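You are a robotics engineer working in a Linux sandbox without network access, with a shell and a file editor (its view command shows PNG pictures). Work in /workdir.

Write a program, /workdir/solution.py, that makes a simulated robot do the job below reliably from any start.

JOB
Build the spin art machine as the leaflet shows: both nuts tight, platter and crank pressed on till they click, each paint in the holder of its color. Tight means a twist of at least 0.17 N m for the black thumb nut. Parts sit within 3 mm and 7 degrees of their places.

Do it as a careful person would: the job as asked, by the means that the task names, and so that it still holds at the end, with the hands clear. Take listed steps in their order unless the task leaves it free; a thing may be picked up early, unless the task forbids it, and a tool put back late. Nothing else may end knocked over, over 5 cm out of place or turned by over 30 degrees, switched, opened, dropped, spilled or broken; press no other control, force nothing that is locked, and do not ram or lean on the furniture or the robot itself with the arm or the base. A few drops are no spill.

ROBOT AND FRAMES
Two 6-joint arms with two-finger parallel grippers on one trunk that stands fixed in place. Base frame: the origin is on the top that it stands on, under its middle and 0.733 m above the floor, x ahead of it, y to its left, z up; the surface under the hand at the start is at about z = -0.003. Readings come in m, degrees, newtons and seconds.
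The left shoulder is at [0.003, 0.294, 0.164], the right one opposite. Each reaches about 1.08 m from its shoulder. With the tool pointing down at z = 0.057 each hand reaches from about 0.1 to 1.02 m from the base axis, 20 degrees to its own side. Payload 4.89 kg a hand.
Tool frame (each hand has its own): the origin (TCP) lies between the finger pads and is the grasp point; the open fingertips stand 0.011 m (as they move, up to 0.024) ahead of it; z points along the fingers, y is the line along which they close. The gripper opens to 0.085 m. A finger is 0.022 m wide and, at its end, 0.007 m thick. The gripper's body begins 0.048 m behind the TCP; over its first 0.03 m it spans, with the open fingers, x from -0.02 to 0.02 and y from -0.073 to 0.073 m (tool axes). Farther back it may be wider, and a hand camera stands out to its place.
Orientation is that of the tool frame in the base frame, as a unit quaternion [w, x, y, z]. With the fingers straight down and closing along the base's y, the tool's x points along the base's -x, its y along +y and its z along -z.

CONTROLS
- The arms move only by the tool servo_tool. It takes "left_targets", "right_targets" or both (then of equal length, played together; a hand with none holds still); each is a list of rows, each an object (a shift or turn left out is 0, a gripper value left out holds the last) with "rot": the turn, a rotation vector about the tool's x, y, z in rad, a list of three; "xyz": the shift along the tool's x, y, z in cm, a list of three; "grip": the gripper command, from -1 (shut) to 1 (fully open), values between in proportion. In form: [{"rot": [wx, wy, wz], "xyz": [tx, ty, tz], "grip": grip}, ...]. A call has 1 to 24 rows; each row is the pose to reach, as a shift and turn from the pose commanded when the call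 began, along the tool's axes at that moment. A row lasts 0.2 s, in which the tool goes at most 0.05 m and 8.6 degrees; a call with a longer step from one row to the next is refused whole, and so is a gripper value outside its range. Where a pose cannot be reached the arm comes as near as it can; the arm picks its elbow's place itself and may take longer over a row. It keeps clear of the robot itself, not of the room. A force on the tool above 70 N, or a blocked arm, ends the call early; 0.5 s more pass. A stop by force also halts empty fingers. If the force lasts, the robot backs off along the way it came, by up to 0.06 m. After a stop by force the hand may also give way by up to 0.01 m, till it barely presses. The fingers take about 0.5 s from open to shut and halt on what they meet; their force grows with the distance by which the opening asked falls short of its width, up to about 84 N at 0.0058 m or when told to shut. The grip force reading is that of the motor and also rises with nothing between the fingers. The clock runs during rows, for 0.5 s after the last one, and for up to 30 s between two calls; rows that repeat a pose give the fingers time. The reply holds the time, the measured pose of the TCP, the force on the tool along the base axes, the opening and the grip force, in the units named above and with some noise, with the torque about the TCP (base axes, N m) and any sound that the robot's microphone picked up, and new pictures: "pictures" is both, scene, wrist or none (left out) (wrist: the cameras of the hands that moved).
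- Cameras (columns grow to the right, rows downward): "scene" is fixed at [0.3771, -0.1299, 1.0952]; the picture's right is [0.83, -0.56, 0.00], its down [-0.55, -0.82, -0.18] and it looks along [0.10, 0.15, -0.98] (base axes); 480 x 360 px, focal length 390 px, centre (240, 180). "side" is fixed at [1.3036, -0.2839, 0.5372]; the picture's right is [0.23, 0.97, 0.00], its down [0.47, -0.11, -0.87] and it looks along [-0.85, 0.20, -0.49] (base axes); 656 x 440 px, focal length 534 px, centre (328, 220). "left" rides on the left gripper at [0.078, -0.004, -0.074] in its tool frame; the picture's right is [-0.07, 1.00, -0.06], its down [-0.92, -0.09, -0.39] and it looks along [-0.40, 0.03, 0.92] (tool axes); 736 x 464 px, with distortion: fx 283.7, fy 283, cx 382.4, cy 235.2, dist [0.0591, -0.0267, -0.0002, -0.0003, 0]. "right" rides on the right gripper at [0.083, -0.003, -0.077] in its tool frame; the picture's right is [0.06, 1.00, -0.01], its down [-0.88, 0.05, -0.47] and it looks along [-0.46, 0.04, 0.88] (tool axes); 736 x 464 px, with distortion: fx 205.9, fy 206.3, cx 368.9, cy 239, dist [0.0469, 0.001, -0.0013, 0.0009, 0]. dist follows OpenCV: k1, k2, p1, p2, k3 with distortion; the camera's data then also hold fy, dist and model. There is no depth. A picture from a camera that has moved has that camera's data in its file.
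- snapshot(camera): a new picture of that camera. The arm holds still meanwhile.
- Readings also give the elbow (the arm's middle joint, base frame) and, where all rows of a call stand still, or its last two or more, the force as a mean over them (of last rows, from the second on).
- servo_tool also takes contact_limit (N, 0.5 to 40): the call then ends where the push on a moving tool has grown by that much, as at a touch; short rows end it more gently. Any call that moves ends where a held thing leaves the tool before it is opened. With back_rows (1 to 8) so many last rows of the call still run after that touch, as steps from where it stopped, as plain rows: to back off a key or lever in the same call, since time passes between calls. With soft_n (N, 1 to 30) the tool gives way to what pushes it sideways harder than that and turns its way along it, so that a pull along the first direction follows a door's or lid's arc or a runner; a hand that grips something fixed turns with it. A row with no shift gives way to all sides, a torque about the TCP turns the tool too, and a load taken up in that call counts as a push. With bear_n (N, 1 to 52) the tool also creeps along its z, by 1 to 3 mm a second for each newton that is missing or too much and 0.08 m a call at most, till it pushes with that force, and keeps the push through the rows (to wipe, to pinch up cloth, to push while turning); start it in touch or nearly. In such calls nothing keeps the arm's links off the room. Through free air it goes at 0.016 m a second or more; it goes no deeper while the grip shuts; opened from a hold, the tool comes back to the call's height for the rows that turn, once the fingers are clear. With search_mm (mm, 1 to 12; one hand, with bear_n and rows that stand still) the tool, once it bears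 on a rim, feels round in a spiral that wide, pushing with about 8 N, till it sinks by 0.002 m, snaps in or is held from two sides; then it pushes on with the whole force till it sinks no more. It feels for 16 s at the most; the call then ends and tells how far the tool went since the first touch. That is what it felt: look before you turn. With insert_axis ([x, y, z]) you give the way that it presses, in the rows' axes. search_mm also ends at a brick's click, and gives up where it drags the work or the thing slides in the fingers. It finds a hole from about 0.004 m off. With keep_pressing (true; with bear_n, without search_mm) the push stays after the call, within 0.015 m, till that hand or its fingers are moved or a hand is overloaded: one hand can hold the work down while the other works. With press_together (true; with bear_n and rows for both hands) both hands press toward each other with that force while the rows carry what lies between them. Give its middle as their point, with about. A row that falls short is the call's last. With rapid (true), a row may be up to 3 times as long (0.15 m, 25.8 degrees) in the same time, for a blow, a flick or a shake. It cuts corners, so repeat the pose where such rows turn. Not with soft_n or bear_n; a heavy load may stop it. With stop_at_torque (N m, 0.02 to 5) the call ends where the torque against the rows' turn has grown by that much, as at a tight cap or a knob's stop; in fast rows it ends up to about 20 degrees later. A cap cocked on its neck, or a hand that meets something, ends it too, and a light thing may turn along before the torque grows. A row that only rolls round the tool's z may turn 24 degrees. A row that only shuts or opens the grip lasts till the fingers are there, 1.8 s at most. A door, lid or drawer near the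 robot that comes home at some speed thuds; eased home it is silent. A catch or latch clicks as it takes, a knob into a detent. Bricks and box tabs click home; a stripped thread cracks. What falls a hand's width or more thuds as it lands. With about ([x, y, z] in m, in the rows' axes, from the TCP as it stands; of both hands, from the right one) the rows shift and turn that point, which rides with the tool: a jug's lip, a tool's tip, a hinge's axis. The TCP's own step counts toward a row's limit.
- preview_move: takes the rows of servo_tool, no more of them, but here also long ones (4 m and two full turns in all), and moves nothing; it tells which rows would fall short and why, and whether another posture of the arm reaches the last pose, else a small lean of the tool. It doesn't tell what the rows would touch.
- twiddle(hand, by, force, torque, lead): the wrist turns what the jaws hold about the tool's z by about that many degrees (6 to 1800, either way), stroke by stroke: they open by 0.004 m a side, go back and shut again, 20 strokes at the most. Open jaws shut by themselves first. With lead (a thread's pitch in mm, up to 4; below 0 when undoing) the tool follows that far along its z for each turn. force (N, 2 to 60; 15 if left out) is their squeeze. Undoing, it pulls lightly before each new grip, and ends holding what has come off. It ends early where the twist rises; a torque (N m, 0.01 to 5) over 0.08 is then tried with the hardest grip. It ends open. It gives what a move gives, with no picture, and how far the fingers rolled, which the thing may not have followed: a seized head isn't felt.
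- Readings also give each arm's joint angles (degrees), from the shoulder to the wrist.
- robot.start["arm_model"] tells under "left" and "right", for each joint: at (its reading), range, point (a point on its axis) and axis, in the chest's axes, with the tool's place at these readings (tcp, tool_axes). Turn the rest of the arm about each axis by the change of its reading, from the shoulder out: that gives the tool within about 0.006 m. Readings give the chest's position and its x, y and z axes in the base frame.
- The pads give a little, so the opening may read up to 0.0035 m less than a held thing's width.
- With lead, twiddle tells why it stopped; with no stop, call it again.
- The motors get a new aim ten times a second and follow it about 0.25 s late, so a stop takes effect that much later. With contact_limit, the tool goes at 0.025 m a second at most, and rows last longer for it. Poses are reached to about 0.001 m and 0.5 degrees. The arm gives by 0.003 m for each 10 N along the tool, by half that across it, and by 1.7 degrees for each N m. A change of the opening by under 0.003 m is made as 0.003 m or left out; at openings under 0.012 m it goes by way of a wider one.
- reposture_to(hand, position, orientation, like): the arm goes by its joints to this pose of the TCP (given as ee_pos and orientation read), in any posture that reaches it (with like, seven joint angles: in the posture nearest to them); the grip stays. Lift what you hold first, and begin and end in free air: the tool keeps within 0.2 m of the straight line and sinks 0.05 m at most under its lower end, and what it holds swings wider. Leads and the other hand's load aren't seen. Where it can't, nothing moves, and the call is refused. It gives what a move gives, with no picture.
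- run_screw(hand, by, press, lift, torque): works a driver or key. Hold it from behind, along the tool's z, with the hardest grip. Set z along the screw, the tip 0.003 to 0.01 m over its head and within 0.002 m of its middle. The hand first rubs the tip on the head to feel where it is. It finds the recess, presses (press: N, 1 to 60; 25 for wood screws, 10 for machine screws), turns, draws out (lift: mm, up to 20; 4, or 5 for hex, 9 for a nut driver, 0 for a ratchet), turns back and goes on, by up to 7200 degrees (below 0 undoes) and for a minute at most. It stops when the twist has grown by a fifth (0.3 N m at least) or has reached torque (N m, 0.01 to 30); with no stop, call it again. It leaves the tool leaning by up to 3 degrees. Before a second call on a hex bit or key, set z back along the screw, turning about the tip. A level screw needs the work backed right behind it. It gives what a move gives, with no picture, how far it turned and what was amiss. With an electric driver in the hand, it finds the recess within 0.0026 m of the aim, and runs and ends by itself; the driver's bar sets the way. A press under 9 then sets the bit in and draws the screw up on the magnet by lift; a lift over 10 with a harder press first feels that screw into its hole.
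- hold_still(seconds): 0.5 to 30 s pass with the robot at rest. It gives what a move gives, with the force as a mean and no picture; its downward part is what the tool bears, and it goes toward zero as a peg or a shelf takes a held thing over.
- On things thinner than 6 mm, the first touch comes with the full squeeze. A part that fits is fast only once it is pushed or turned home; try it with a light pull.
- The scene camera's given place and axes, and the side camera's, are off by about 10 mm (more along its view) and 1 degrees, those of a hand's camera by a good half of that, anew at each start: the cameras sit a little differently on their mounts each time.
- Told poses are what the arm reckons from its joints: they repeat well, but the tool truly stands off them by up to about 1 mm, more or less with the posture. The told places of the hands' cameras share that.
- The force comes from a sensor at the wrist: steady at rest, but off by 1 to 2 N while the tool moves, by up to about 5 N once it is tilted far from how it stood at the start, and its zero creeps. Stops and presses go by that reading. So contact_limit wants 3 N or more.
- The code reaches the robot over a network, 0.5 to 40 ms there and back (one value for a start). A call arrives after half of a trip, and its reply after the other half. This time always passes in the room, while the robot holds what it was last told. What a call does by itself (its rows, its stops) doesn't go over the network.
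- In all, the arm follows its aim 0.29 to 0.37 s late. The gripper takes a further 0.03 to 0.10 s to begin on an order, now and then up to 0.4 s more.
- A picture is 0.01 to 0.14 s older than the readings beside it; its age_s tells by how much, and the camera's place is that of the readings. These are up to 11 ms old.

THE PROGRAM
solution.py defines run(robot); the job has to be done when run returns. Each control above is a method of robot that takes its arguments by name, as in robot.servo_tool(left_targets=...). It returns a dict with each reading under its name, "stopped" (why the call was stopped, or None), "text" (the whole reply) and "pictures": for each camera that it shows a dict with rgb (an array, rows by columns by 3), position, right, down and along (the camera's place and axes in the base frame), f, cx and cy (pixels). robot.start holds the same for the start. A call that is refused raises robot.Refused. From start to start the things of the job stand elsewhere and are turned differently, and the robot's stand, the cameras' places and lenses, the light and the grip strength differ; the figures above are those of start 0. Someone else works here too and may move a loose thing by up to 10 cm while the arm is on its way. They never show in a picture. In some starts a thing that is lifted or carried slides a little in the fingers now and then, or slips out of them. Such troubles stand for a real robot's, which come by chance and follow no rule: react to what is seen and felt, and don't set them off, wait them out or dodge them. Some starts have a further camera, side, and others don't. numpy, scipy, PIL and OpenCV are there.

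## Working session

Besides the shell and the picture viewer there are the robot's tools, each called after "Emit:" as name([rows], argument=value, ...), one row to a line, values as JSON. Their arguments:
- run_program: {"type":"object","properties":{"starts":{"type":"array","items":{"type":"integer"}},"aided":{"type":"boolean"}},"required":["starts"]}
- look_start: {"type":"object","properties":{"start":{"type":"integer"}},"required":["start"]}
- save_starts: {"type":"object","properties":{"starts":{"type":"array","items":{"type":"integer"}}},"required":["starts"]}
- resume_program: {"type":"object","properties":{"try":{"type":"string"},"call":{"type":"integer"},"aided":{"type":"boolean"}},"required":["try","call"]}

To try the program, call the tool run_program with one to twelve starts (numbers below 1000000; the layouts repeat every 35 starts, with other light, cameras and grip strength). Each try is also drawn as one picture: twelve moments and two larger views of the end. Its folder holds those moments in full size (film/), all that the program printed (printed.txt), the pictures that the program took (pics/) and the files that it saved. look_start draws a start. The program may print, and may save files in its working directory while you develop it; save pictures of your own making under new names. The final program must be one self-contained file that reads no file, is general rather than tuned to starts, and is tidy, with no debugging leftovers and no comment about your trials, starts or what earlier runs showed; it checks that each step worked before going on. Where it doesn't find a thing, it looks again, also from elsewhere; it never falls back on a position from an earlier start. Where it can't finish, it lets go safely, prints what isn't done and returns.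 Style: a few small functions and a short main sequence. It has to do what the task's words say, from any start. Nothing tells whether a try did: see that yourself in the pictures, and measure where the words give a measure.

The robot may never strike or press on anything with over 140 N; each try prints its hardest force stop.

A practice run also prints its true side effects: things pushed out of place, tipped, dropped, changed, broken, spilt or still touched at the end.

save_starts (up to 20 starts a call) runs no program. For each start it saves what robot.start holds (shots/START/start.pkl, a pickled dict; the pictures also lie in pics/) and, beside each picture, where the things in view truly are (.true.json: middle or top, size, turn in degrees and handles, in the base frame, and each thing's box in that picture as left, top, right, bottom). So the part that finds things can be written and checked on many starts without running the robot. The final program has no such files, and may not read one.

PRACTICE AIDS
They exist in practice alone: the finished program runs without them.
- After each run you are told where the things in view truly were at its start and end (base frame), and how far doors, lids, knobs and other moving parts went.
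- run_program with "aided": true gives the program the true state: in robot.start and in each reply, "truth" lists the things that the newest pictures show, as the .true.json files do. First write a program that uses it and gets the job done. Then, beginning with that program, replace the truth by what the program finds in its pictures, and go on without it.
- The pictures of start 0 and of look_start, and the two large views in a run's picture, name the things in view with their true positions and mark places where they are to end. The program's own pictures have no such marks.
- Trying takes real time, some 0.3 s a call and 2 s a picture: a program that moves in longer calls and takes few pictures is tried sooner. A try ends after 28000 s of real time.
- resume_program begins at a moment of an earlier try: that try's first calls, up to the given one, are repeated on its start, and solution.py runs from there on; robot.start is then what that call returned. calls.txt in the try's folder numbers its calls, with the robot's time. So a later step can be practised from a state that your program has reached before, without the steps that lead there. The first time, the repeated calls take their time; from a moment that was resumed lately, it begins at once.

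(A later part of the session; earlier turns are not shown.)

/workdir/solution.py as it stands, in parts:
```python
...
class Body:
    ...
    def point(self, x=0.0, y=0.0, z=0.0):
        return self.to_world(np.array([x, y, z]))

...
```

Emit:
run_program(starts=[228,232,235,237,239,240,241,245,246,258,264,265])

```text
start 228: the program ran to its end; ended at 1334 s after 579 calls; force stops 0; side effects: none; picture: runs/024_start228/film.png
truly, at the start (base frame, m): spin art base middle [0.518, -0.078, 0.041], turned 91.0 degrees; purple gear middle [0.652, -0.417, 0.037], turned -92.0 degrees; green gear middle [0.426, -0.343, 0.023], turned 102.0 degrees; orange gear middle [0.47, -0.441, 0.037], turned -1.0 degrees; gear bridge middle [0.667, -0.075, 0.013], turned 90.0 degrees; splash guard middle [0.468, 0.159, 0.023], turned -114.0 degrees; red paint dropper middle [0.521, 0.348, 0.037], turned -136.0 degrees; yellow paint dropper middle [0.704, 0.326, 0.037], turned -144.0 degrees; blue paint dropper middle [0.623, 0.351, 0.037], turned -87.0 degrees; black thumb nut middle [0.581, -0.302, 0.016], turned 91.0 degrees; black thumb nut middle [0.429, 0.309, 0.016], turned 60.0 degrees; white platter middle [0.527, 0.283, 0.021], turned 91.0 degrees; red crank middle [0.695, -0.378, 0.016], turned 124.0 degrees; grey work board middle [0.563, -0.077, 0.002], turned 91.0 degrees; spin art leaflet middle [0.219, -0.121, 0.129], turned 86.0 degrees
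truly, at the end (base frame, m): spin art base middle [0.517, -0.077, 0.041], turned 91.0 degrees; purple gear middle [0.497, -0.025, 0.052], turned 28.0 degrees; green gear middle [0.498, -0.077, 0.038], turned 131.0 degrees; orange gear middle [0.499, -0.129, 0.052], turned 60.0 degrees; gear bridge middle [0.499, -0.077, 0.059], turned -89.0 degrees; splash guard middle [0.497, -0.025, 0.078], turned -84.0 degrees; red paint dropper middle [0.569, -0.171, 0.052], turned -151.0 degrees; yellow paint dropper middle [0.568, -0.129, 0.052], turned 81.0 degrees; blue paint dropper middle [0.567, -0.086, 0.052], turned 101.0 degrees; black thumb nut middle [0.5, -0.208, 0.071], turned 154.0 degrees; black thumb nut middle [0.496, 0.053, 0.071], turned 78.0 degrees; white platter middle [0.497, -0.025, 0.086], turned 31.0 degrees; red crank middle [0.498, -0.114, 0.089], turned 91.0 degrees
Trying again: something slipped out of the right hand
The spin art machine is built.

start 232: the program ran to its end; ended at 1498 s after 586 calls; force stops 0; side effects: none; picture: runs/024_start232/film.png
truly, at the start (base frame, m): spin art base middle [0.479, 0.034, 0.042], turned 92.0 degrees; purple gear middle [0.434, -0.309, 0.037], turned 63.0 degrees; green gear middle [0.646, -0.375, 0.023], turned 4.0 degrees; orange gear middle [0.495, -0.379, 0.037], turned 99.0 degrees; gear bridge middle [0.628, 0.04, 0.012], turned 91.0 degrees; splash guard middle [0.414, 0.29, 0.022], turned -27.0 degrees; red paint dropper middle [0.68, 0.282, 0.037], turned 147.0 degrees; yellow paint dropper middle [0.642, 0.463, 0.037], turned 150.0 degrees; blue paint dropper middle [0.449, 0.392, 0.037], turned -64.0 degrees; black thumb nut middle [0.689, 0.043, 0.015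], turned -125.0 degrees; black thumb nut middle [0.364, 0.132, 0.015], turned -129.0 degrees; white platter middle [0.543, 0.453, 0.02], turned -140.0 degrees; red crank middle [0.418, -0.217, 0.016], turned 115.0 degrees; grey work board middle [0.524, 0.036, 0.001], turned 92.0 degrees
truly, at the end (base frame, m): spin art base middle [0.479, 0.034, 0.042], turned 92.0 degrees; purple gear middle [0.457, 0.088, 0.053], turned 8.0 degrees; green gear middle [0.458, 0.033, 0.039], turned -154.0 degrees; orange gear middle [0.461, -0.021, 0.053], turned -5.0 degrees; gear bridge middle [0.459, 0.033, 0.06], turned -88.0 degrees; splash guard middle [0.456, 0.087, 0.08], turned -38.0 degrees; red paint dropper middle [0.534, -0.063, 0.053], turned -135.0 degrees; yellow paint dropper middle [0.533, -0.018, 0.053], turned -85.0 degrees; blue paint dropper middle [0.53, 0.026, 0.053], turned -62.0 degrees; black thumb nut middle [0.464, -0.103, 0.073], turned -130.0 degrees; black thumb nut middle [0.453, 0.169, 0.073], turned -103.0 degrees; white platter middle [0.457, 0.088, 0.088], turned -166.0 degrees; red crank middle [0.461, -0.005, 0.092], turned 89.0 degrees
Trying again: the splash guard has moved
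Trying again: something slipped out of the left hand
The spin art machine is built.

start 235: the program ran to its end; ended at 1305 s after 519 calls; force stops 0; side effects: none; picture: runs/024_start235/film.png
truly, at the start (base frame, m): spin art base middle [0.547, 0.069, 0.045], turned 95.0 degrees; purple gear middle [0.501, -0.201, 0.04], turned -174.0 degrees; green gear middle [0.491, 0.347, 0.026], turned 51.0 degrees; orange gear middle [0.607, -0.272, 0.04], turned 102.0 degrees; gear bridge middle [0.697, 0.082, 0.016], turned 94.0 degrees; splash guard middle [0.695, 0.487, 0.026], turned -179.0 degrees; red paint dropper middle [0.734, 0.288, 0.04], turned -83.0 degrees; yellow paint dropper middle [0.422, 0.212, 0.04], turned 174.0 degrees; blue paint dropper middle [0.602, 0.413, 0.04], turned 61.0 degrees; black thumb nut middle [0.627, -0.15, 0.019], turned 95.0 degrees; black thumb nut middle [0.491, 0.454, 0.019], turned 141.0 degrees; white platter middle [0.504, -0.275, 0.024], turned -42.0 degrees; red crank middle [0.672, -0.341, 0.019], turned -164.0 degrees; grey work board middle [0.592, 0.073, 0.005], turned 95.0 degrees; spin art leaflet middle [0.255, 0.144, 0.131], turned 87.0 degrees
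truly, at the end (base frame, m): spin art base middle [0.548, 0.069, 0.045], turned 95.0 degrees; purple gear middle [0.524, 0.122, 0.056], turned 15.0 degrees; green gear middle [0.528, 0.068, 0.042], turned 26.0 degrees; orange gear middle [0.533, 0.014, 0.056], turned -28.0 degrees; gear bridge middle [0.528, 0.068, 0.063], turned -85.0 degrees; splash guard middle [0.524, 0.121, 0.083], turned 177.0 degrees; red paint dropper middle [0.608, -0.024, 0.056], turned 6.0 degrees; yellow paint dropper middle [0.604, 0.02, 0.056], turned 178.0 degrees; blue paint dropper middle [0.6, 0.065, 0.056], turned 82.0 degrees; black thumb nut middle [0.54, -0.067, 0.076], turned 163.0 degrees; black thumb nut middle [0.516, 0.203, 0.076], turned 48.0 degrees; white platter middle [0.524, 0.122, 0.091], turned -66.0 degrees; red crank middle [0.531, 0.03, 0.095], turned 100.0 degrees
The spin art machine is built.

start 237: the program ran to its end; ended at 1457 s after 583 calls; force stops 0; side effects: none; picture: runs/024_start237/film.png
truly, at the start (base frame, m): spin art base middle [0.54, -0.063, 0.039], turned 90.0 degrees; purple gear middle [0.721, -0.386, 0.035], turned 79.0 degrees; green gear middle [0.507, -0.288, 0.021], turned -28.0 degrees; orange gear middle [0.516, -0.461, 0.035], turned 5.0 degrees; gear bridge middle [0.69, -0.064, 0.011], turned 89.0 degrees; splash guard middle [0.502, 0.192, 0.02], turned 0.0 degrees; red paint dropper middle [0.633, 0.34, 0.035], turned -18.0 degrees; yellow paint dropper middle [0.471, 0.277, 0.035], turned 139.0 degrees; blue paint dropper middle [0.751, 0.085, 0.035], turned -140.0 degrees; black thumb nut middle [0.599, -0.288, 0.013], turned 90.0 degrees; black thumb nut middle [0.707, 0.141,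 0.013], turned 90.0 degrees; white platter middle [0.733, 0.283, 0.018], turned 143.0 degrees; red crank middle [0.606, -0.484, 0.014], turned -24.0 degrees; grey work board middle [0.585, -0.063, 0.0], turned 90.0 degrees; spin art leaflet middle [0.249, -0.149, 0.126], turned 83.0 degrees
truly, at the end (base frame, m): spin art base middle [0.54, -0.063, 0.039], turned 90.0 degrees; purple gear middle [0.521, -0.01, 0.051], turned -168.0 degrees; green gear middle [0.52, -0.064, 0.037], turned 103.0 degrees; orange gear middle [0.521, -0.117, 0.051], turned -9.0 degrees; gear bridge middle [0.521, -0.063, 0.058], turned -90.0 degrees; splash guard middle [0.521, -0.009, 0.077], turned 44.0 degrees; red paint dropper middle [0.591, -0.162, 0.051], turned 71.0 degrees; yellow paint dropper middle [0.591, -0.118, 0.051], turned -176.0 degrees; blue paint dropper middle [0.592, -0.073, 0.051], turned -49.0 degrees; black thumb nut middle [0.52, -0.198, 0.07], turned -59.0 degrees; black thumb nut middle [0.521, 0.071, 0.07], turned 16.0 degrees; white platter middle [0.521, -0.01, 0.085], turned 128.0 degrees; red crank middle [0.521, -0.101, 0.089], turned 91.0 degrees
The spin art machine is built.

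start 239: the program ran to its end; ended at 1324 s after 553 calls; force stops 0; side effects: none; picture: runs/024_start239/film.png
truly, at the start (base frame, m): spin art base middle [0.516, -0.001, 0.041], turned 86.0 degrees; purple gear middle [0.441, -0.324, 0.037], turned -136.0 degrees; green gear middle [0.49, 0.349, 0.022], turned -148.0 degrees; orange gear middle [0.523, -0.347, 0.037], turned 93.0 degrees; gear bridge middle [0.666, -0.011, 0.012], turned 85.0 degrees; splash guard middle [0.478, 0.241, 0.022], turned -51.0 degrees; red paint dropper middle [0.744, 0.31, 0.037], turned 153.0 degrees; yellow paint dropper middle [0.692, 0.369, 0.037], turned -73.0 degrees; blue paint dropper middle [0.644, 0.387, 0.037], turned -114.0 degrees; black thumb nut middle [0.721, 0.007, 0.015], turned 82.0 degrees; black thumb nut middle [0.739, 0.138, 0.015], turned 77.0 degrees; white platter middle [0.377, -0.207, 0.02], turned -113.0 degrees; red crank middle [0.685, -0.375, 0.016], turned 63.0 degrees; grey work board middle [0.561, -0.004, 0.001], turned 86.0 degrees; spin art leaflet middle [0.222, 0.026, 0.128], turned 84.0 degrees
truly, at the end (base frame, m): spin art base middle [0.515, 0.001, 0.041], turned 86.0 degrees; purple gear middle [0.499, 0.056, 0.052], turned -43.0 degrees; green gear middle [0.496, 0.002, 0.038], turned 166.0 degrees; orange gear middle [0.492, -0.051, 0.052], turned -14.0 degrees; gear bridge middle [0.496, 0.002, 0.059], turned 86.0 degrees; splash guard middle [0.499, 0.055, 0.079], turned -53.0 degrees; red paint dropper middle [0.559, -0.1, 0.052], turned -121.0 degrees; yellow paint dropper middle [0.563, -0.056, 0.052], turned -122.0 degrees; blue paint dropper middle [0.565, -0.012, 0.052], turned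 107.0 degrees; black thumb nut middle [0.487, -0.131, 0.072], turned -136.0 degrees; black thumb nut middle [0.504, 0.135, 0.072], turned -136.0 degrees; white platter middle [0.499, 0.056, 0.086], turned 109.0 degrees; red crank middle [0.493, -0.035, 0.09], turned 86.0 degrees
Trying again: the orange gear has moved
Trying again: the crank has not clicked
The spin art machine is built.

start 240: the program ran to its end; ended at 1431 s after 560 calls; force stops 0; side effects: none; picture: runs/024_start240/film.png
truly, at the start (base frame, m): spin art base middle [0.465, -0.108, 0.042], turned 136.0 degrees; purple gear middle [0.844, -0.184, 0.038], turned 141.0 degrees; green gear middle [0.193, 0.227, 0.024], turned 62.0 degrees; orange gear middle [0.762, -0.393, 0.038], turned 139.0 degrees; gear bridge middle [0.569, 0.0, 0.014], turned 135.0 degrees; splash guard middle [0.25, 0.045, 0.023], turned 2.0 degrees; red paint dropper middle [0.296, 0.255, 0.038], turned -54.0 degrees; yellow paint dropper middle [0.148, 0.101, 0.038], turned 134.0 degrees; blue paint dropper middle [0.376, 0.265, 0.038], turned -89.0 degrees; black thumb nut middle [0.867, -0.268, 0.017], turned 109.0 degrees; black thumb nut middle [0.235, 0.305, 0.009], turned -134.0 degrees; white platter middle [0.598, -0.346, 0.022], turned -150.0 degrees; red crank middle [0.84, -0.332, 0.015], turned 136.0 degrees; spin art leaflet middle [0.275, -0.326, 0.13], turned 133.0 degrees; grey work board middle [0.496, -0.076, 0.003], turned 136.0 degrees
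truly, at the end (base frame, m): spin art base middle [0.458, -0.1, 0.042], turned 135.0 degrees; purple gear middle [0.408, -0.078, 0.053], turned 44.0 degrees; green gear middle [0.445, -0.114, 0.039], turned -66.0 degrees; orange gear middle [0.482, -0.149, 0.053], turned 21.0 degrees; gear bridge middle [0.445, -0.114, 0.059], turned -45.0 degrees; splash guard middle [0.409, -0.078, 0.078], turned 168.0 degrees; red paint dropper middle [0.56, -0.131, 0.053], turned -174.0 degrees; yellow paint dropper middle [0.53, -0.101, 0.053], turned 90.0 degrees; blue paint dropper middle [0.5, -0.072, 0.053], turned -118.0 degrees; black thumb nut middle [0.537, -0.204, 0.071], turned 46.0 degrees; black thumb nut middle [0.353, -0.023, 0.071], turned -175.0 degrees; white platter middle [0.408, -0.078, 0.086], turned 120.0 degrees; red crank middle [0.471, -0.139, 0.089], turned 135.0 degrees
The spin art machine is built.

start 241: the program ran to its end; ended at 1394 s after 570 calls; force stops 0; side effects: none; picture: runs/024_start241/film.png
truly, at the start (base frame, m): spin art base middle [0.51, 0.036, 0.04], turned 94.0 degrees; purple gear middle [0.733, -0.257, 0.035], turned 93.0 degrees; green gear middle [0.474, -0.242, 0.022], turned 130.0 degrees; orange gear middle [0.637, -0.378, 0.035], turned 177.0 degrees; gear bridge middle [0.66, 0.047, 0.012], turned 93.0 degrees; splash guard middle [0.455, 0.263, 0.022], turned 155.0 degrees; red paint dropper middle [0.394, 0.179, 0.035], turned -48.0 degrees; yellow paint dropper middle [0.656, 0.434, 0.035], turned 148.0 degrees; blue paint dropper middle [0.706, 0.243, 0.035], turned -98.0 degrees; black thumb nut middle [0.587, -0.184, 0.015], turned 94.0 degrees; black thumb nut middle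 [0.356, 0.225, 0.006], turned -69.0 degrees; white platter middle [0.5, 0.423, 0.02], turned -84.0 degrees; red crank middle [0.705, -0.219, 0.016], turned -176.0 degrees; grey work board middle [0.555, 0.039, 0.002], turned 94.0 degrees
truly, at the end (base frame, m): spin art base middle [0.512, 0.038, 0.04], turned 96.0 degrees; purple gear middle [0.489, 0.086, 0.05], turned -138.0 degrees; green gear middle [0.494, 0.036, 0.037], turned -132.0 degrees; orange gear middle [0.5, -0.014, 0.05], turned -53.0 degrees; gear bridge middle [0.494, 0.036, 0.057], turned -84.0 degrees; splash guard middle [0.488, 0.086, 0.075], turned 163.0 degrees; red paint dropper middle [0.57, -0.049, 0.05], turned 113.0 degrees; yellow paint dropper middle [0.565, -0.008, 0.05], turned -27.0 degrees; blue paint dropper middle [0.561, 0.034, 0.05], turned 13.0 degrees; black thumb nut middle [0.508, -0.09, 0.069], turned -24.0 degrees; black thumb nut middle [0.48, 0.162, 0.069], turned 50.0 degrees; white platter middle [0.489, 0.086, 0.083], turned 133.0 degrees; red crank middle [0.498, 0.0, 0.086], turned 96.0 degrees
Trying again: something slipped out of the right hand
Trying again: something slipped out of the left hand
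The spin art machine is built.

start 245: the program ran to its end; ended at 1559 s after 597 calls; force stops 0; side effects: none; picture: runs/024_start245/film.png
truly, at the start (base frame, m): spin art base middle [0.417, -0.105, 0.042], turned 133.0 degrees; purple gear middle [0.763, -0.341, 0.037], turned -92.0 degrees; green gear middle [0.519, -0.31, 0.024], turned -52.0 degrees; orange gear middle [0.629, -0.385, 0.037], turned -52.0 degrees; gear bridge middle [0.527, -0.003, 0.014], turned 132.0 degrees; splash guard middle [0.174, 0.106, 0.023], turned 100.0 degrees; red paint dropper middle [0.112, 0.186, 0.037], turned -142.0 degrees; yellow paint dropper middle [0.265, -0.12, 0.037], turned 41.0 degrees; blue paint dropper middle [0.269, 0.288, 0.037], turned 160.0 degrees; black thumb nut middle [0.714, -0.121, 0.017], turned 7.0 degrees; black thumb nut middle [0.398, 0.157, 0.017], turned 133.0 degrees; white platter middle [0.176, 0.266, 0.02], turned 119.0 degrees; red crank middle [0.801, -0.281, 0.017], turned 133.0 degrees; spin art leaflet middle [0.271, -0.314, 0.13], turned 126.0 degrees; grey work board middle [0.45, -0.075, 0.003], turned 133.0 degrees
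truly, at the end (base frame, m): spin art base middle [0.415, -0.105, 0.042], turned 133.0 degrees; purple gear middle [0.366, -0.08, 0.052], turned -168.0 degrees; green gear middle [0.401, -0.118, 0.039], turned 124.0 degrees; orange gear middle [0.436, -0.155, 0.052], turned -70.0 degrees; gear bridge middle [0.401, -0.118, 0.059], turned 133.0 degrees; splash guard middle [0.366, -0.08, 0.078], turned -66.0 degrees; red paint dropper middle [0.515, -0.141, 0.052], turned 66.0 degrees; yellow paint dropper middle [0.485, -0.109, 0.052], turned -6.0 degrees; blue paint dropper middle [0.457, -0.079, 0.052], turned 37.0 degrees; black thumb nut middle [0.488, -0.212, 0.071], turned 78.0 degrees; black thumb nut middle [0.313, -0.023, 0.071], turned 162.0 degrees; white platter middle [0.366, -0.08, 0.085], turned -166.0 degrees; red crank middle [0.426, -0.144, 0.089], turned 133.0 degrees
Trying again: something slipped out of the left hand
Trying again: something slipped out of the left hand
The spin art machine is built.

start 246: the program ran to its end; ended at 1452 s after 610 calls; force stops 0; side effects: none; picture: runs/024_start246/film.png
truly, at the start (base frame, m): spin art base middle [0.513, -0.049, 0.036], turned 89.0 degrees; purple gear middle [0.715, -0.01, 0.032], turned -29.0 degrees; green gear middle [0.418, -0.24, 0.019], turned 26.0 degrees; orange gear middle [0.707, -0.458, 0.032], turned 51.0 degrees; gear bridge middle [0.662, -0.052, 0.009], turned 88.0 degrees; splash guard middle [0.48, 0.222, 0.018], turned 164.0 degrees; red paint dropper middle [0.414, 0.095, 0.032], turned -43.0 degrees; yellow paint dropper middle [0.397, 0.051, 0.032], turned -10.0 degrees; blue paint dropper middle [0.695, 0.287, 0.032], turned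 -112.0 degrees; black thumb nut middle [0.44, -0.395, 0.012], turned 77.0 degrees; black thumb nut middle [0.459, 0.305, 0.012], turned 98.0 degrees; white platter middle [0.681, 0.353, 0.016], turned -159.0 degrees; red crank middle [0.642, -0.339, 0.012], turned -154.0 degrees; spin art leaflet middle [0.206, -0.103, 0.125], turned 78.0 degrees; grey work board middle [0.558, -0.05, -0.002], turned 89.0 degrees
truly, at the end (base frame, m): spin art base middle [0.512, -0.049, 0.036], turned 88.0 degrees; purple gear middle [0.496, 0.002, 0.047], turned -160.0 degrees; green gear middle [0.493, -0.048, 0.033], turned 153.0 degrees; orange gear middle [0.491, -0.099, 0.047], turned 92.0 degrees; gear bridge middle [0.494, -0.048, 0.053], turned 88.0 degrees; splash guard middle [0.496, 0.002, 0.072], turned -153.0 degrees; red paint dropper middle [0.557, -0.143, 0.047], turned -31.0 degrees; yellow paint dropper middle [0.558, -0.102, 0.047], turned 7.0 degrees; blue paint dropper middle [0.56, -0.06, 0.047], turned -69.0 degrees; black thumb nut middle [0.488, -0.175, 0.065], turned 105.0 degrees; black thumb nut middle [0.498, 0.079, 0.065], turned 103.0 degrees; white platter middle [0.496, 0.002, 0.079], turned 21.0 degrees; red crank middle [0.492, -0.084, 0.083], turned 89.0 degrees
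Trying again: something slipped out of the left hand
Trying again: something slipped out of the right hand
The spin art machine is built.

start 258: the program ran to its end; ended at 1300 s after 570 calls; force stops 0; side effects: none; picture: runs/024_start258/film.png
truly, at the start (base frame, m): spin art base middle [0.506, -0.056, 0.039], turned 91.0 degrees; purple gear middle [0.715, -0.327, 0.035], turned 84.0 degrees; green gear middle [0.567, 0.33, 0.02], turned 11.0 degrees; orange gear middle [0.47, -0.405, 0.035], turned 46.0 degrees; gear bridge middle [0.656, -0.053, 0.01], turned 90.0 degrees; splash guard middle [0.47, 0.236, 0.02], turned -57.0 degrees; red paint dropper middle [0.41, 0.317, 0.035], turned 38.0 degrees; yellow paint dropper middle [0.339, 0.081, 0.005], turned -87.0 degrees; blue paint dropper middle [0.636, 0.356, 0.035], turned 120.0 degrees; black thumb nut middle [0.674, -0.374, 0.013], turned -123.0 degrees; black thumb nut middle [0.726, 0.293, 0.001], turned 59.0 degrees; white platter middle [0.397, -0.262, 0.018], turned -143.0 degrees; red crank middle [0.641, -0.468, 0.013], turned 76.0 degrees; grey work board middle [0.551, -0.055, -0.001], turned 91.0 degrees; spin art leaflet middle [0.209, 0.005, 0.126], turned 87.0 degrees
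truly, at the end (base frame, m): spin art base middle [0.504, -0.055, 0.039], turned 90.0 degrees; purple gear middle [0.484, -0.001, 0.051], turned -164.0 degrees; green gear middle [0.485, -0.055, 0.036], turned -170.0 degrees; orange gear middle [0.485, -0.109, 0.051], turned -88.0 degrees; gear bridge middle [0.485, -0.056, 0.057], turned -90.0 degrees; splash guard middle [0.484, -0.001, 0.077], turned -41.0 degrees; red paint dropper middle [0.556, -0.153, 0.051], turned -97.0 degrees; yellow paint dropper middle [0.556, -0.11, 0.051], turned 59.0 degrees; blue paint dropper middle [0.556, -0.064, 0.051], turned 165.0 degrees; black thumb nut middle [0.485, -0.191, 0.07], turned 167.0 degrees; black thumb nut middle [0.484, 0.081, 0.07], turned 144.0 degrees; white platter middle [0.484, -0.001, 0.085], turned 7.0 degrees; red crank middle [0.485, -0.093, 0.089], turned 90.0 degrees
Trying again: the crank has moved
The spin art machine is built.

start 264: the program ran to its end; ended at 1380 s after 560 calls; force stops 1, the hardest at 70 N; side effects: none; picture: runs/024_start264/film.png
truly, at the start (base frame, m): spin art base middle [0.413, -0.123, 0.037], turned 137.0 degrees; purple gear middle [0.537, 0.043, 0.033], turned 36.0 degrees; green gear middle [0.146, 0.187, 0.02], turned 168.0 degrees; orange gear middle [0.684, -0.338, 0.033], turned 144.0 degrees; gear bridge middle [0.516, -0.014, 0.01], turned 136.0 degrees; splash guard middle [0.205, 0.003, 0.019], turned 40.0 degrees; red paint dropper middle [0.206, 0.273, 0.033], turned -124.0 degrees; yellow paint dropper middle [0.125, 0.041, 0.033], turned -175.0 degrees; blue paint dropper middle [0.286, 0.19, 0.033], turned 96.0 degrees; black thumb nut middle [0.77, -0.194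, 0.013], turned 116.0 degrees; black thumb nut middle [0.425, 0.183, 0.005], turned 91.0 degrees; white platter middle [0.531, -0.391, 0.017], turned 171.0 degrees; red crank middle [0.757, -0.381, 0.011], turned 127.0 degrees; spin art leaflet middle [0.183, -0.244, 0.126], turned 130.0 degrees; grey work board middle [0.444, -0.09, -0.001], turned 137.0 degrees
truly, at the end (base frame, m): spin art base middle [0.412, -0.124, 0.037], turned 137.0 degrees; purple gear middle [0.362, -0.103, 0.048], turned 113.0 degrees; green gear middle [0.4, -0.137, 0.035], turned 37.0 degrees; orange gear middle [0.437, -0.172, 0.048], turned 145.0 degrees; gear bridge middle [0.399, -0.138, 0.055], turned -43.0 degrees; splash guard middle [0.363, -0.103, 0.073], turned -93.0 degrees; red paint dropper middle [0.514, -0.152, 0.048], turned 58.0 degrees; yellow paint dropper middle [0.483, -0.124, 0.048], turned -98.0 degrees; blue paint dropper middle [0.452, -0.095, 0.048], turned -111.0 degrees; black thumb nut middle [0.493, -0.225, 0.067], turned 138.0 degrees; black thumb nut middle [0.306, -0.05, 0.067], turned -89.0 degrees; white platter middle [0.362, -0.103, 0.081], turned 97.0 degrees; red crank middle [0.426, -0.162, 0.085], turned 136.0 degrees
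Trying again: the left arm was stopped: stopped in row 2 (left hand): the force on the tool passed its limit at 70 N (the readings are from after the stop); the commanded pose is now the measured one
The spin art machine is built.

start 265: the program ran to its end; ended at 1442 s after 570 calls; force stops 0; side effects: none; picture: runs/024_start265/film.png
truly, at the start (base frame, m): spin art base middle [0.458, -0.065, 0.035], turned 91.0 degrees; purple gear middle [0.473, -0.396, 0.031], turned 69.0 degrees; green gear middle [0.462, -0.278, 0.017], turned 139.0 degrees; orange gear middle [0.555, -0.409, 0.031], turned 100.0 degrees; gear bridge middle [0.655, -0.058, 0.007], turned 92.0 degrees; splash guard middle [0.441, 0.193, 0.017], turned -135.0 degrees; red paint dropper middle [0.683, 0.363, 0.031], turned 8.0 degrees; yellow paint dropper middle [0.553, 0.419, 0.002], turned 10.0 degrees; blue paint dropper middle [0.679, 0.293, 0.031], turned 122.0 degrees; black thumb nut middle [0.733, -0.335, 0.01], turned -54.0 degrees; black thumb nut middle [0.708, 0.109, 0.01], turned 59.0 degrees; white platter middle [0.412, 0.311, 0.015], turned 132.0 degrees; red crank middle [0.69, -0.389, 0.01], turned -101.0 degrees; spin art leaflet middle [0.216, -0.137, 0.123], turned 88.0 degrees; grey work board middle [0.551, -0.064, -0.004], turned 93.0 degrees
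truly, at the end (base frame, m): spin art base middle [0.46, -0.065, 0.035], turned 91.0 degrees; purple gear middle [0.44, -0.014, 0.046], turned -128.0 degrees; green gear middle [0.441, -0.065, 0.032], turned 66.0 degrees; orange gear middle [0.442, -0.117, 0.046], turned 86.0 degrees; gear bridge middle [0.441, -0.065, 0.053], turned -89.0 degrees; splash guard middle [0.44, -0.014, 0.071], turned -104.0 degrees; red paint dropper middle [0.51, -0.159, 0.046], turned 9.0 degrees; yellow paint dropper middle [0.509, -0.117, 0.046], turned 118.0 degrees; blue paint dropper middle [0.509, -0.073, 0.046], turned -12.0 degrees; black thumb nut middle [0.442, -0.195, 0.065], turned 5.0 degrees; black thumb nut middle [0.439, 0.064, 0.065], turned -50.0 degrees; white platter middle [0.44, -0.014, 0.079], turned -167.0 degrees; red crank middle [0.441, -0.102, 0.083], turned 93.0 degrees
Trying again: the bridge has moved
The spin art machine is built.
```

```bash
cd /workdir; wc -l solution.py; ls runs | tail -15; ls runs/024_start264 runs/024_start264/film | head -60
```

```text
1686 solution.py
023_start226
023_start227
023_start230
024_start228
024_start232
024_start235
024_start237
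024_start239
024_start240
024_start241
024_start245
024_start246
024_start258
024_start264
024_start265
runs/024_start264:
calls.txt
film
film.png
pics
printed.txt
solution.py

runs/024_start264/film:
00_0s.png
01_40s.png
02_68s.png
03_104s.png
04_183s.png
05_258s.png
06_328s.png
07_537s.png
08_829s.png
09_1099s.png
10_1221s.png
11_1380s.png
```

```bash
cd /workdir; cmp solution.py runs/024_start264/solution.py && echo same; cat runs/024_start264/printed.txt; echo ------; cat runs/024_start239/printed.txt; echo -----; grep -n -i -E "force|stop" runs/024_start264/calls.txt | cut -c1-220 | head -60; wc -l runs/024_start264/calls.txt; ls runs/024_start264/pics | tail -10
```

```text
same
Trying again: the left arm was stopped: stopped in row 2 (left hand): the force on the tool passed its limit at 70 N (the readings are from after the stop); the commanded pose is now the measured one
The spin art machine is built.
------
Trying again: the orange gear has moved
Trying again: the crank has not clicked
The spin art machine is built.
-----
560 runs/024_start264/calls.txt
593_left.json
593_left.png
600_left.json
600_left.png
602_left.json
602_left.png
610_left.json
610_left.png
612_left.json
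612_left.png
```

View /workdir/runs/024_start264/film.png

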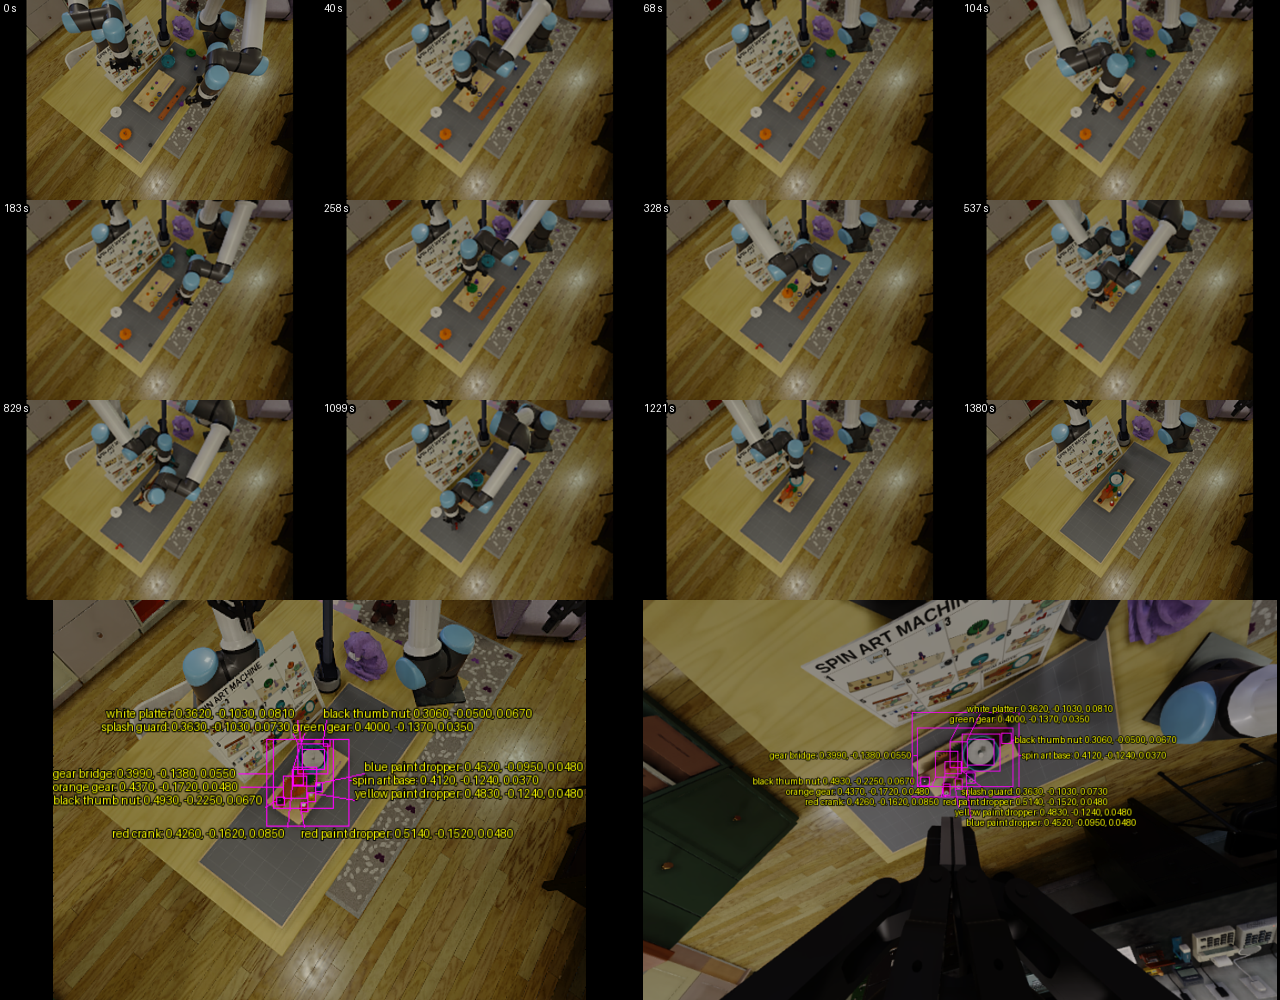

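```bash
cd /workdir; cat > /tmp/mont.py <<'E'
import glob,os
from PIL import Image,ImageDraw
ds=sorted(glob.glob('runs/024_start*'))
W,H=490,309
M=Image.new('RGB',(W*3,H*4))
for i,d in enumerate(ds):
    ps=sorted(glob.glob(d+'/pics/*.png'),key=lambda p:int(os.path.basename(p).split('_')[0]))
    ps=[p for p in ps if 'left' in p or 'right' in p]
    im=Image.open(ps[-1]).convert('RGB').resize((W,H))
    ImageDraw.Draw(im).text((4,4),d[-3:]+' '+os.path.basename(ps[-1]),fill=(255,255,0))
    M.paste(im,((i%3)*W,(i//3)*H))
M.save('/tmp/end024.png')
E
python /tmp/mont.py; head -5 runs/024_start264/calls.txt | cut -c1-300; grep -n -v -E "servo_tool|snapshot|preview" runs/024_start264/calls.txt | cut -c1-200 | head -60
```

```text
1 2.1 s servo_tool
2 4.6 s servo_tool
3 6.5 s servo_tool
4 8.2 s servo_tool
5 10.5 s servo_tool
248:248 536.9 s twiddle
250:250 598.8 s twiddle
252:252 635.2 s twiddle
315:315 828.7 s twiddle
317:317 891.7 s twiddle
319:319 926.2 s twiddle
```

View /tmp/end024.png

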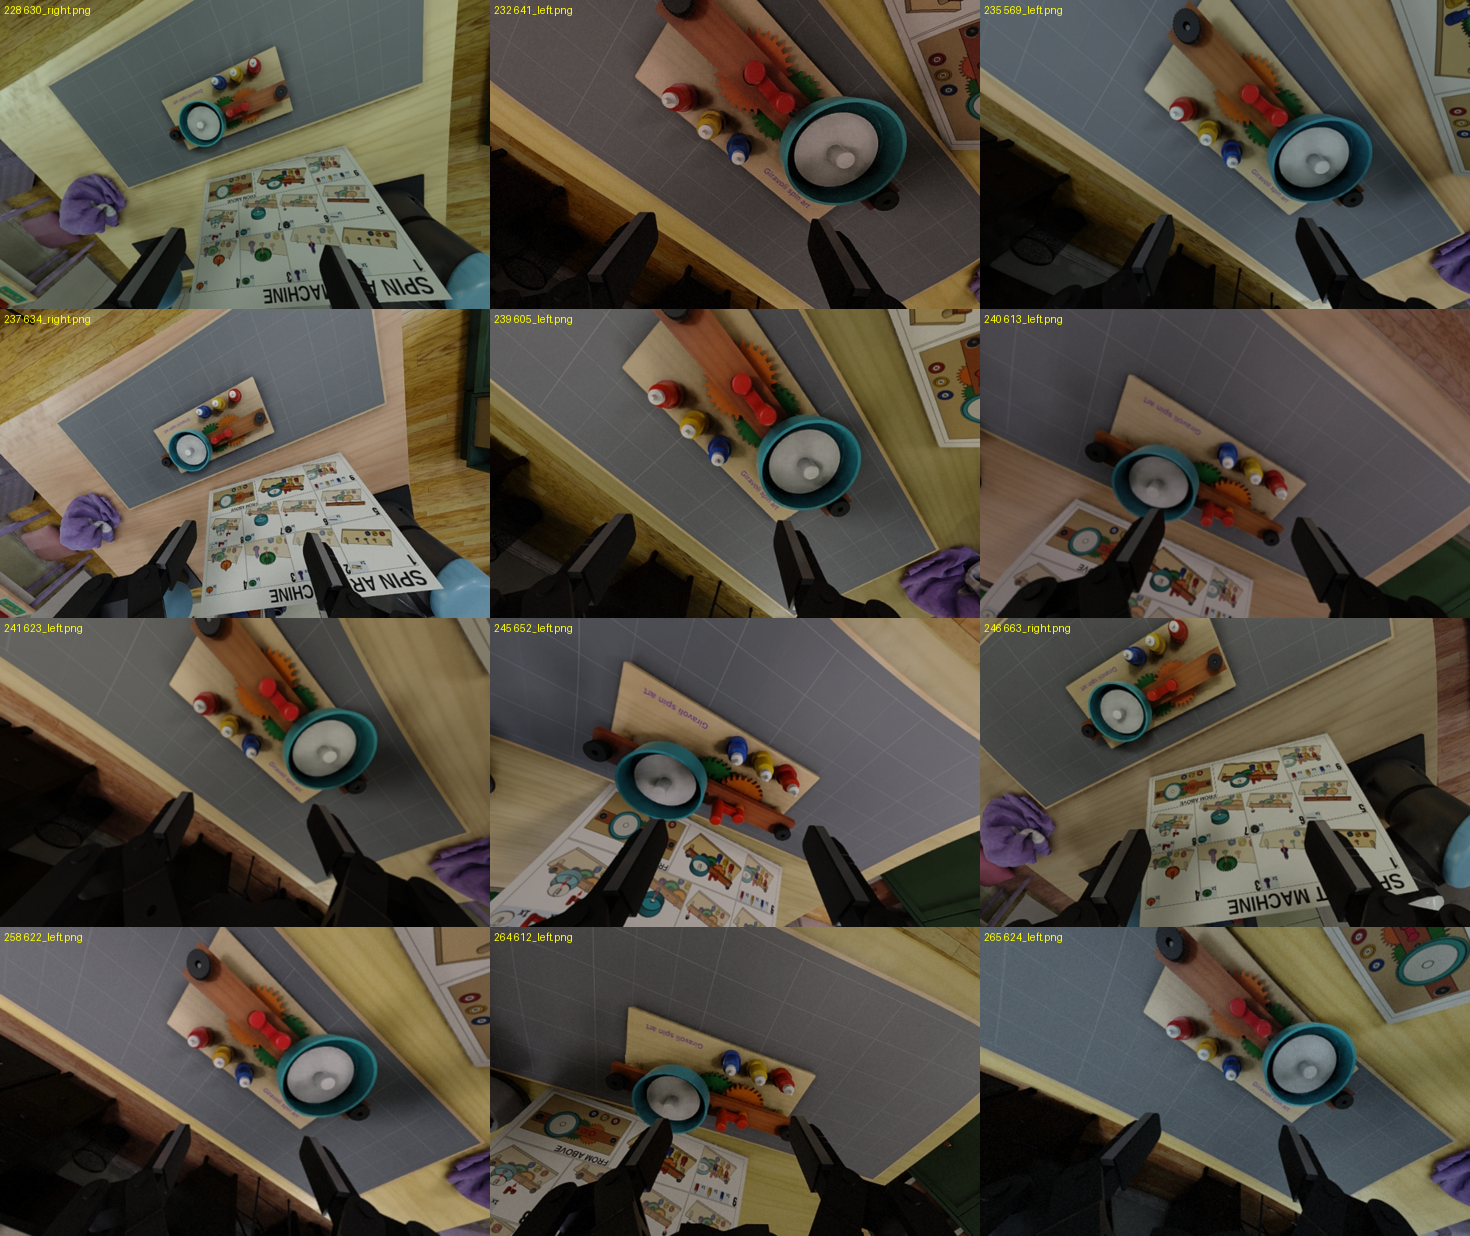

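```bash
cd /workdir; cat > /tmp/mont2.py <<'E'
import glob,os
from PIL import Image,ImageDraw
d='runs/024_start264'
ps=sorted(glob.glob(d+'/pics/*.png'),key=lambda p:int(os.path.basename(p).split('_')[0]))
ps=[p for p in ps if 'left' in p or 'right' in p]
print(len(ps))
W,H=245,154
n=7
for k in range(0,len(ps),56):
    sub=ps[k:k+56]
    M=Image.new('RGB',(W*n,H*((len(sub)+n-1)//n)))
    for i,p in enumerate(sub):
        im=Image.open(p).convert('RGB').resize((W,H)).point(lambda v:min(255,int(v*1.7)))
        ImageDraw.Draw(im).text((4,4),os.path.basename(p)[:-4],fill=(255,255,0))
        M.paste(im,((i%n)*W,(i//n)*H))
    M.save(f'/tmp/s264_{k//56}.png')
E
python /tmp/mont2.py; ls /tmp/s264_*; grep -n "was stopped" -B12 -A6 solution.py | head -70; grep -n "has not clicked" -B30 -A8 solution.py | head -90
```

```text
153
/tmp/s264_0.png
/tmp/s264_1.png
/tmp/s264_2.png
385-                return path[1:]
386-            count = 1 + int(count * excess)
387-
388-    def send(self, rows, **options):
389-        """Plays rows. Tells whether a stop that was asked for ended them."""
390-        self.reply = self.robot.servo_tool(**{f"{self.side}_targets": rows}, **options)
391-        self.clicks += any(sound in str(self.reply.get("heard")) for sound in ("snap", "click"))
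392-        stop = self.reply["stopped"] or ""
393-        if "left the tool" in stop:
394-            raise Trouble(f"something slipped out of the {self.side} hand")
395-        if "out of reach" in self.reply["text"] or "blocked" in stop or (stop and not options):
396-            self.dead_ends.append(self.tool)
397:            raise Trouble(f"the {self.side} arm was stopped: {stop or 'out of reach'}")
398-        return bool(stop)
399-
400-    def follow(self, path, gap=None, **options):
401-        grip = {} if gap is None else {"grip": float(np.clip(2 * gap / WIDE - 1, -1, 1))}
402-        for first in range(0, len(path), 22):
403-            steps = [inverse(self.tool) @ p for p in path[first:first + 22]]
1547-    position = point + tip_reach(gap) * Z
1548-    choices = [(10 * norm(point[:2] - arm.hub[:2]), (arm, span)) for arm in bench.arms for span in rolls]
1549-    _, (arm, span) = cheapest(choices, lambda choice: max(choice[0].crowding(
1550-        choice[0].rolled(position, -Z, roll), bench.obstacles(choice[0]), gap) for roll in choice[1]))
1551-    local = bench.base.to_model(position)
1552-    bench.hover(arm, lambda: arm.rolled(bench.base.to_world(local) + 0.03 * Z, -Z, span[0]), gap)
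1553-    return arm, arm.rolled(bench.base.to_world(local), -Z, span[0])
1554-
1555-
1556-def touch(bench, arm, tool):
1557-    """Feels for a top with the shut fingers, near this pose. Gives its height in the base's model."""
1558-    arm.move(shift(z=0.008) @ tool, 0, step=0.01)
1559-    arm.move(shift(z=-0.01) @ tool, step=0.001, contact_limit=4)
1560-    return bench.base.to_model(apply(arm.tool, tip_reach(0) * Z))[2]
1561-
1562-
1563-def press_home(bench, name):
1564-    """Presses on the part's hub, harder and harder, till it clicks."""
1565-    top_z = PARTS[name].seat[2] + max(piece.z1 for piece in PARTS[name].shape if not piece.x)
1566-    arm, tool = reach_over(bench, bench.base.point(*PARTS[name].seat[:2], top_z + 1), 0,
1567-                           [(roll,) for roll in (0, 45, -45, 90, -90)])
1568-    before = touch(bench, arm, tool)
1569-    for force in 20, 35, 45, 52, 52:
1570-        arm.send([{}] * 8, bear_n=force)
1571-        clicked = any(either.clicks for either in bench.arms)
1572-        if clicked:
1573-            break
1574-    after = touch(bench, arm, tool)
1575-    arm.move(shift(z=0.04) @ tool, step=0.02)
1576-    if not clicked and before - after < 0.8:
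1577:        raise Trouble(f"the {name} has not clicked")
1578-
1579-
1580-def hold_base(bench, worker, x):
1581-    """The other hand presses on the bridge, away from the post at x, so that the base cannot turn."""
1582-    arm = next(other for other in bench.arms if other is not worker)
1583-    obstacles = bench.obstacles(arm)[:-1] + [worker.envelope(worker.tool)]
1584-    choices = [(10 * norm(lean + Z) - 5 * share, arm.rolled(bench.base.point(-share * x, 0, BRIDGE_TOP + 8)
1585-                                                            - tip_reach(0) * lean, lean, roll))
```

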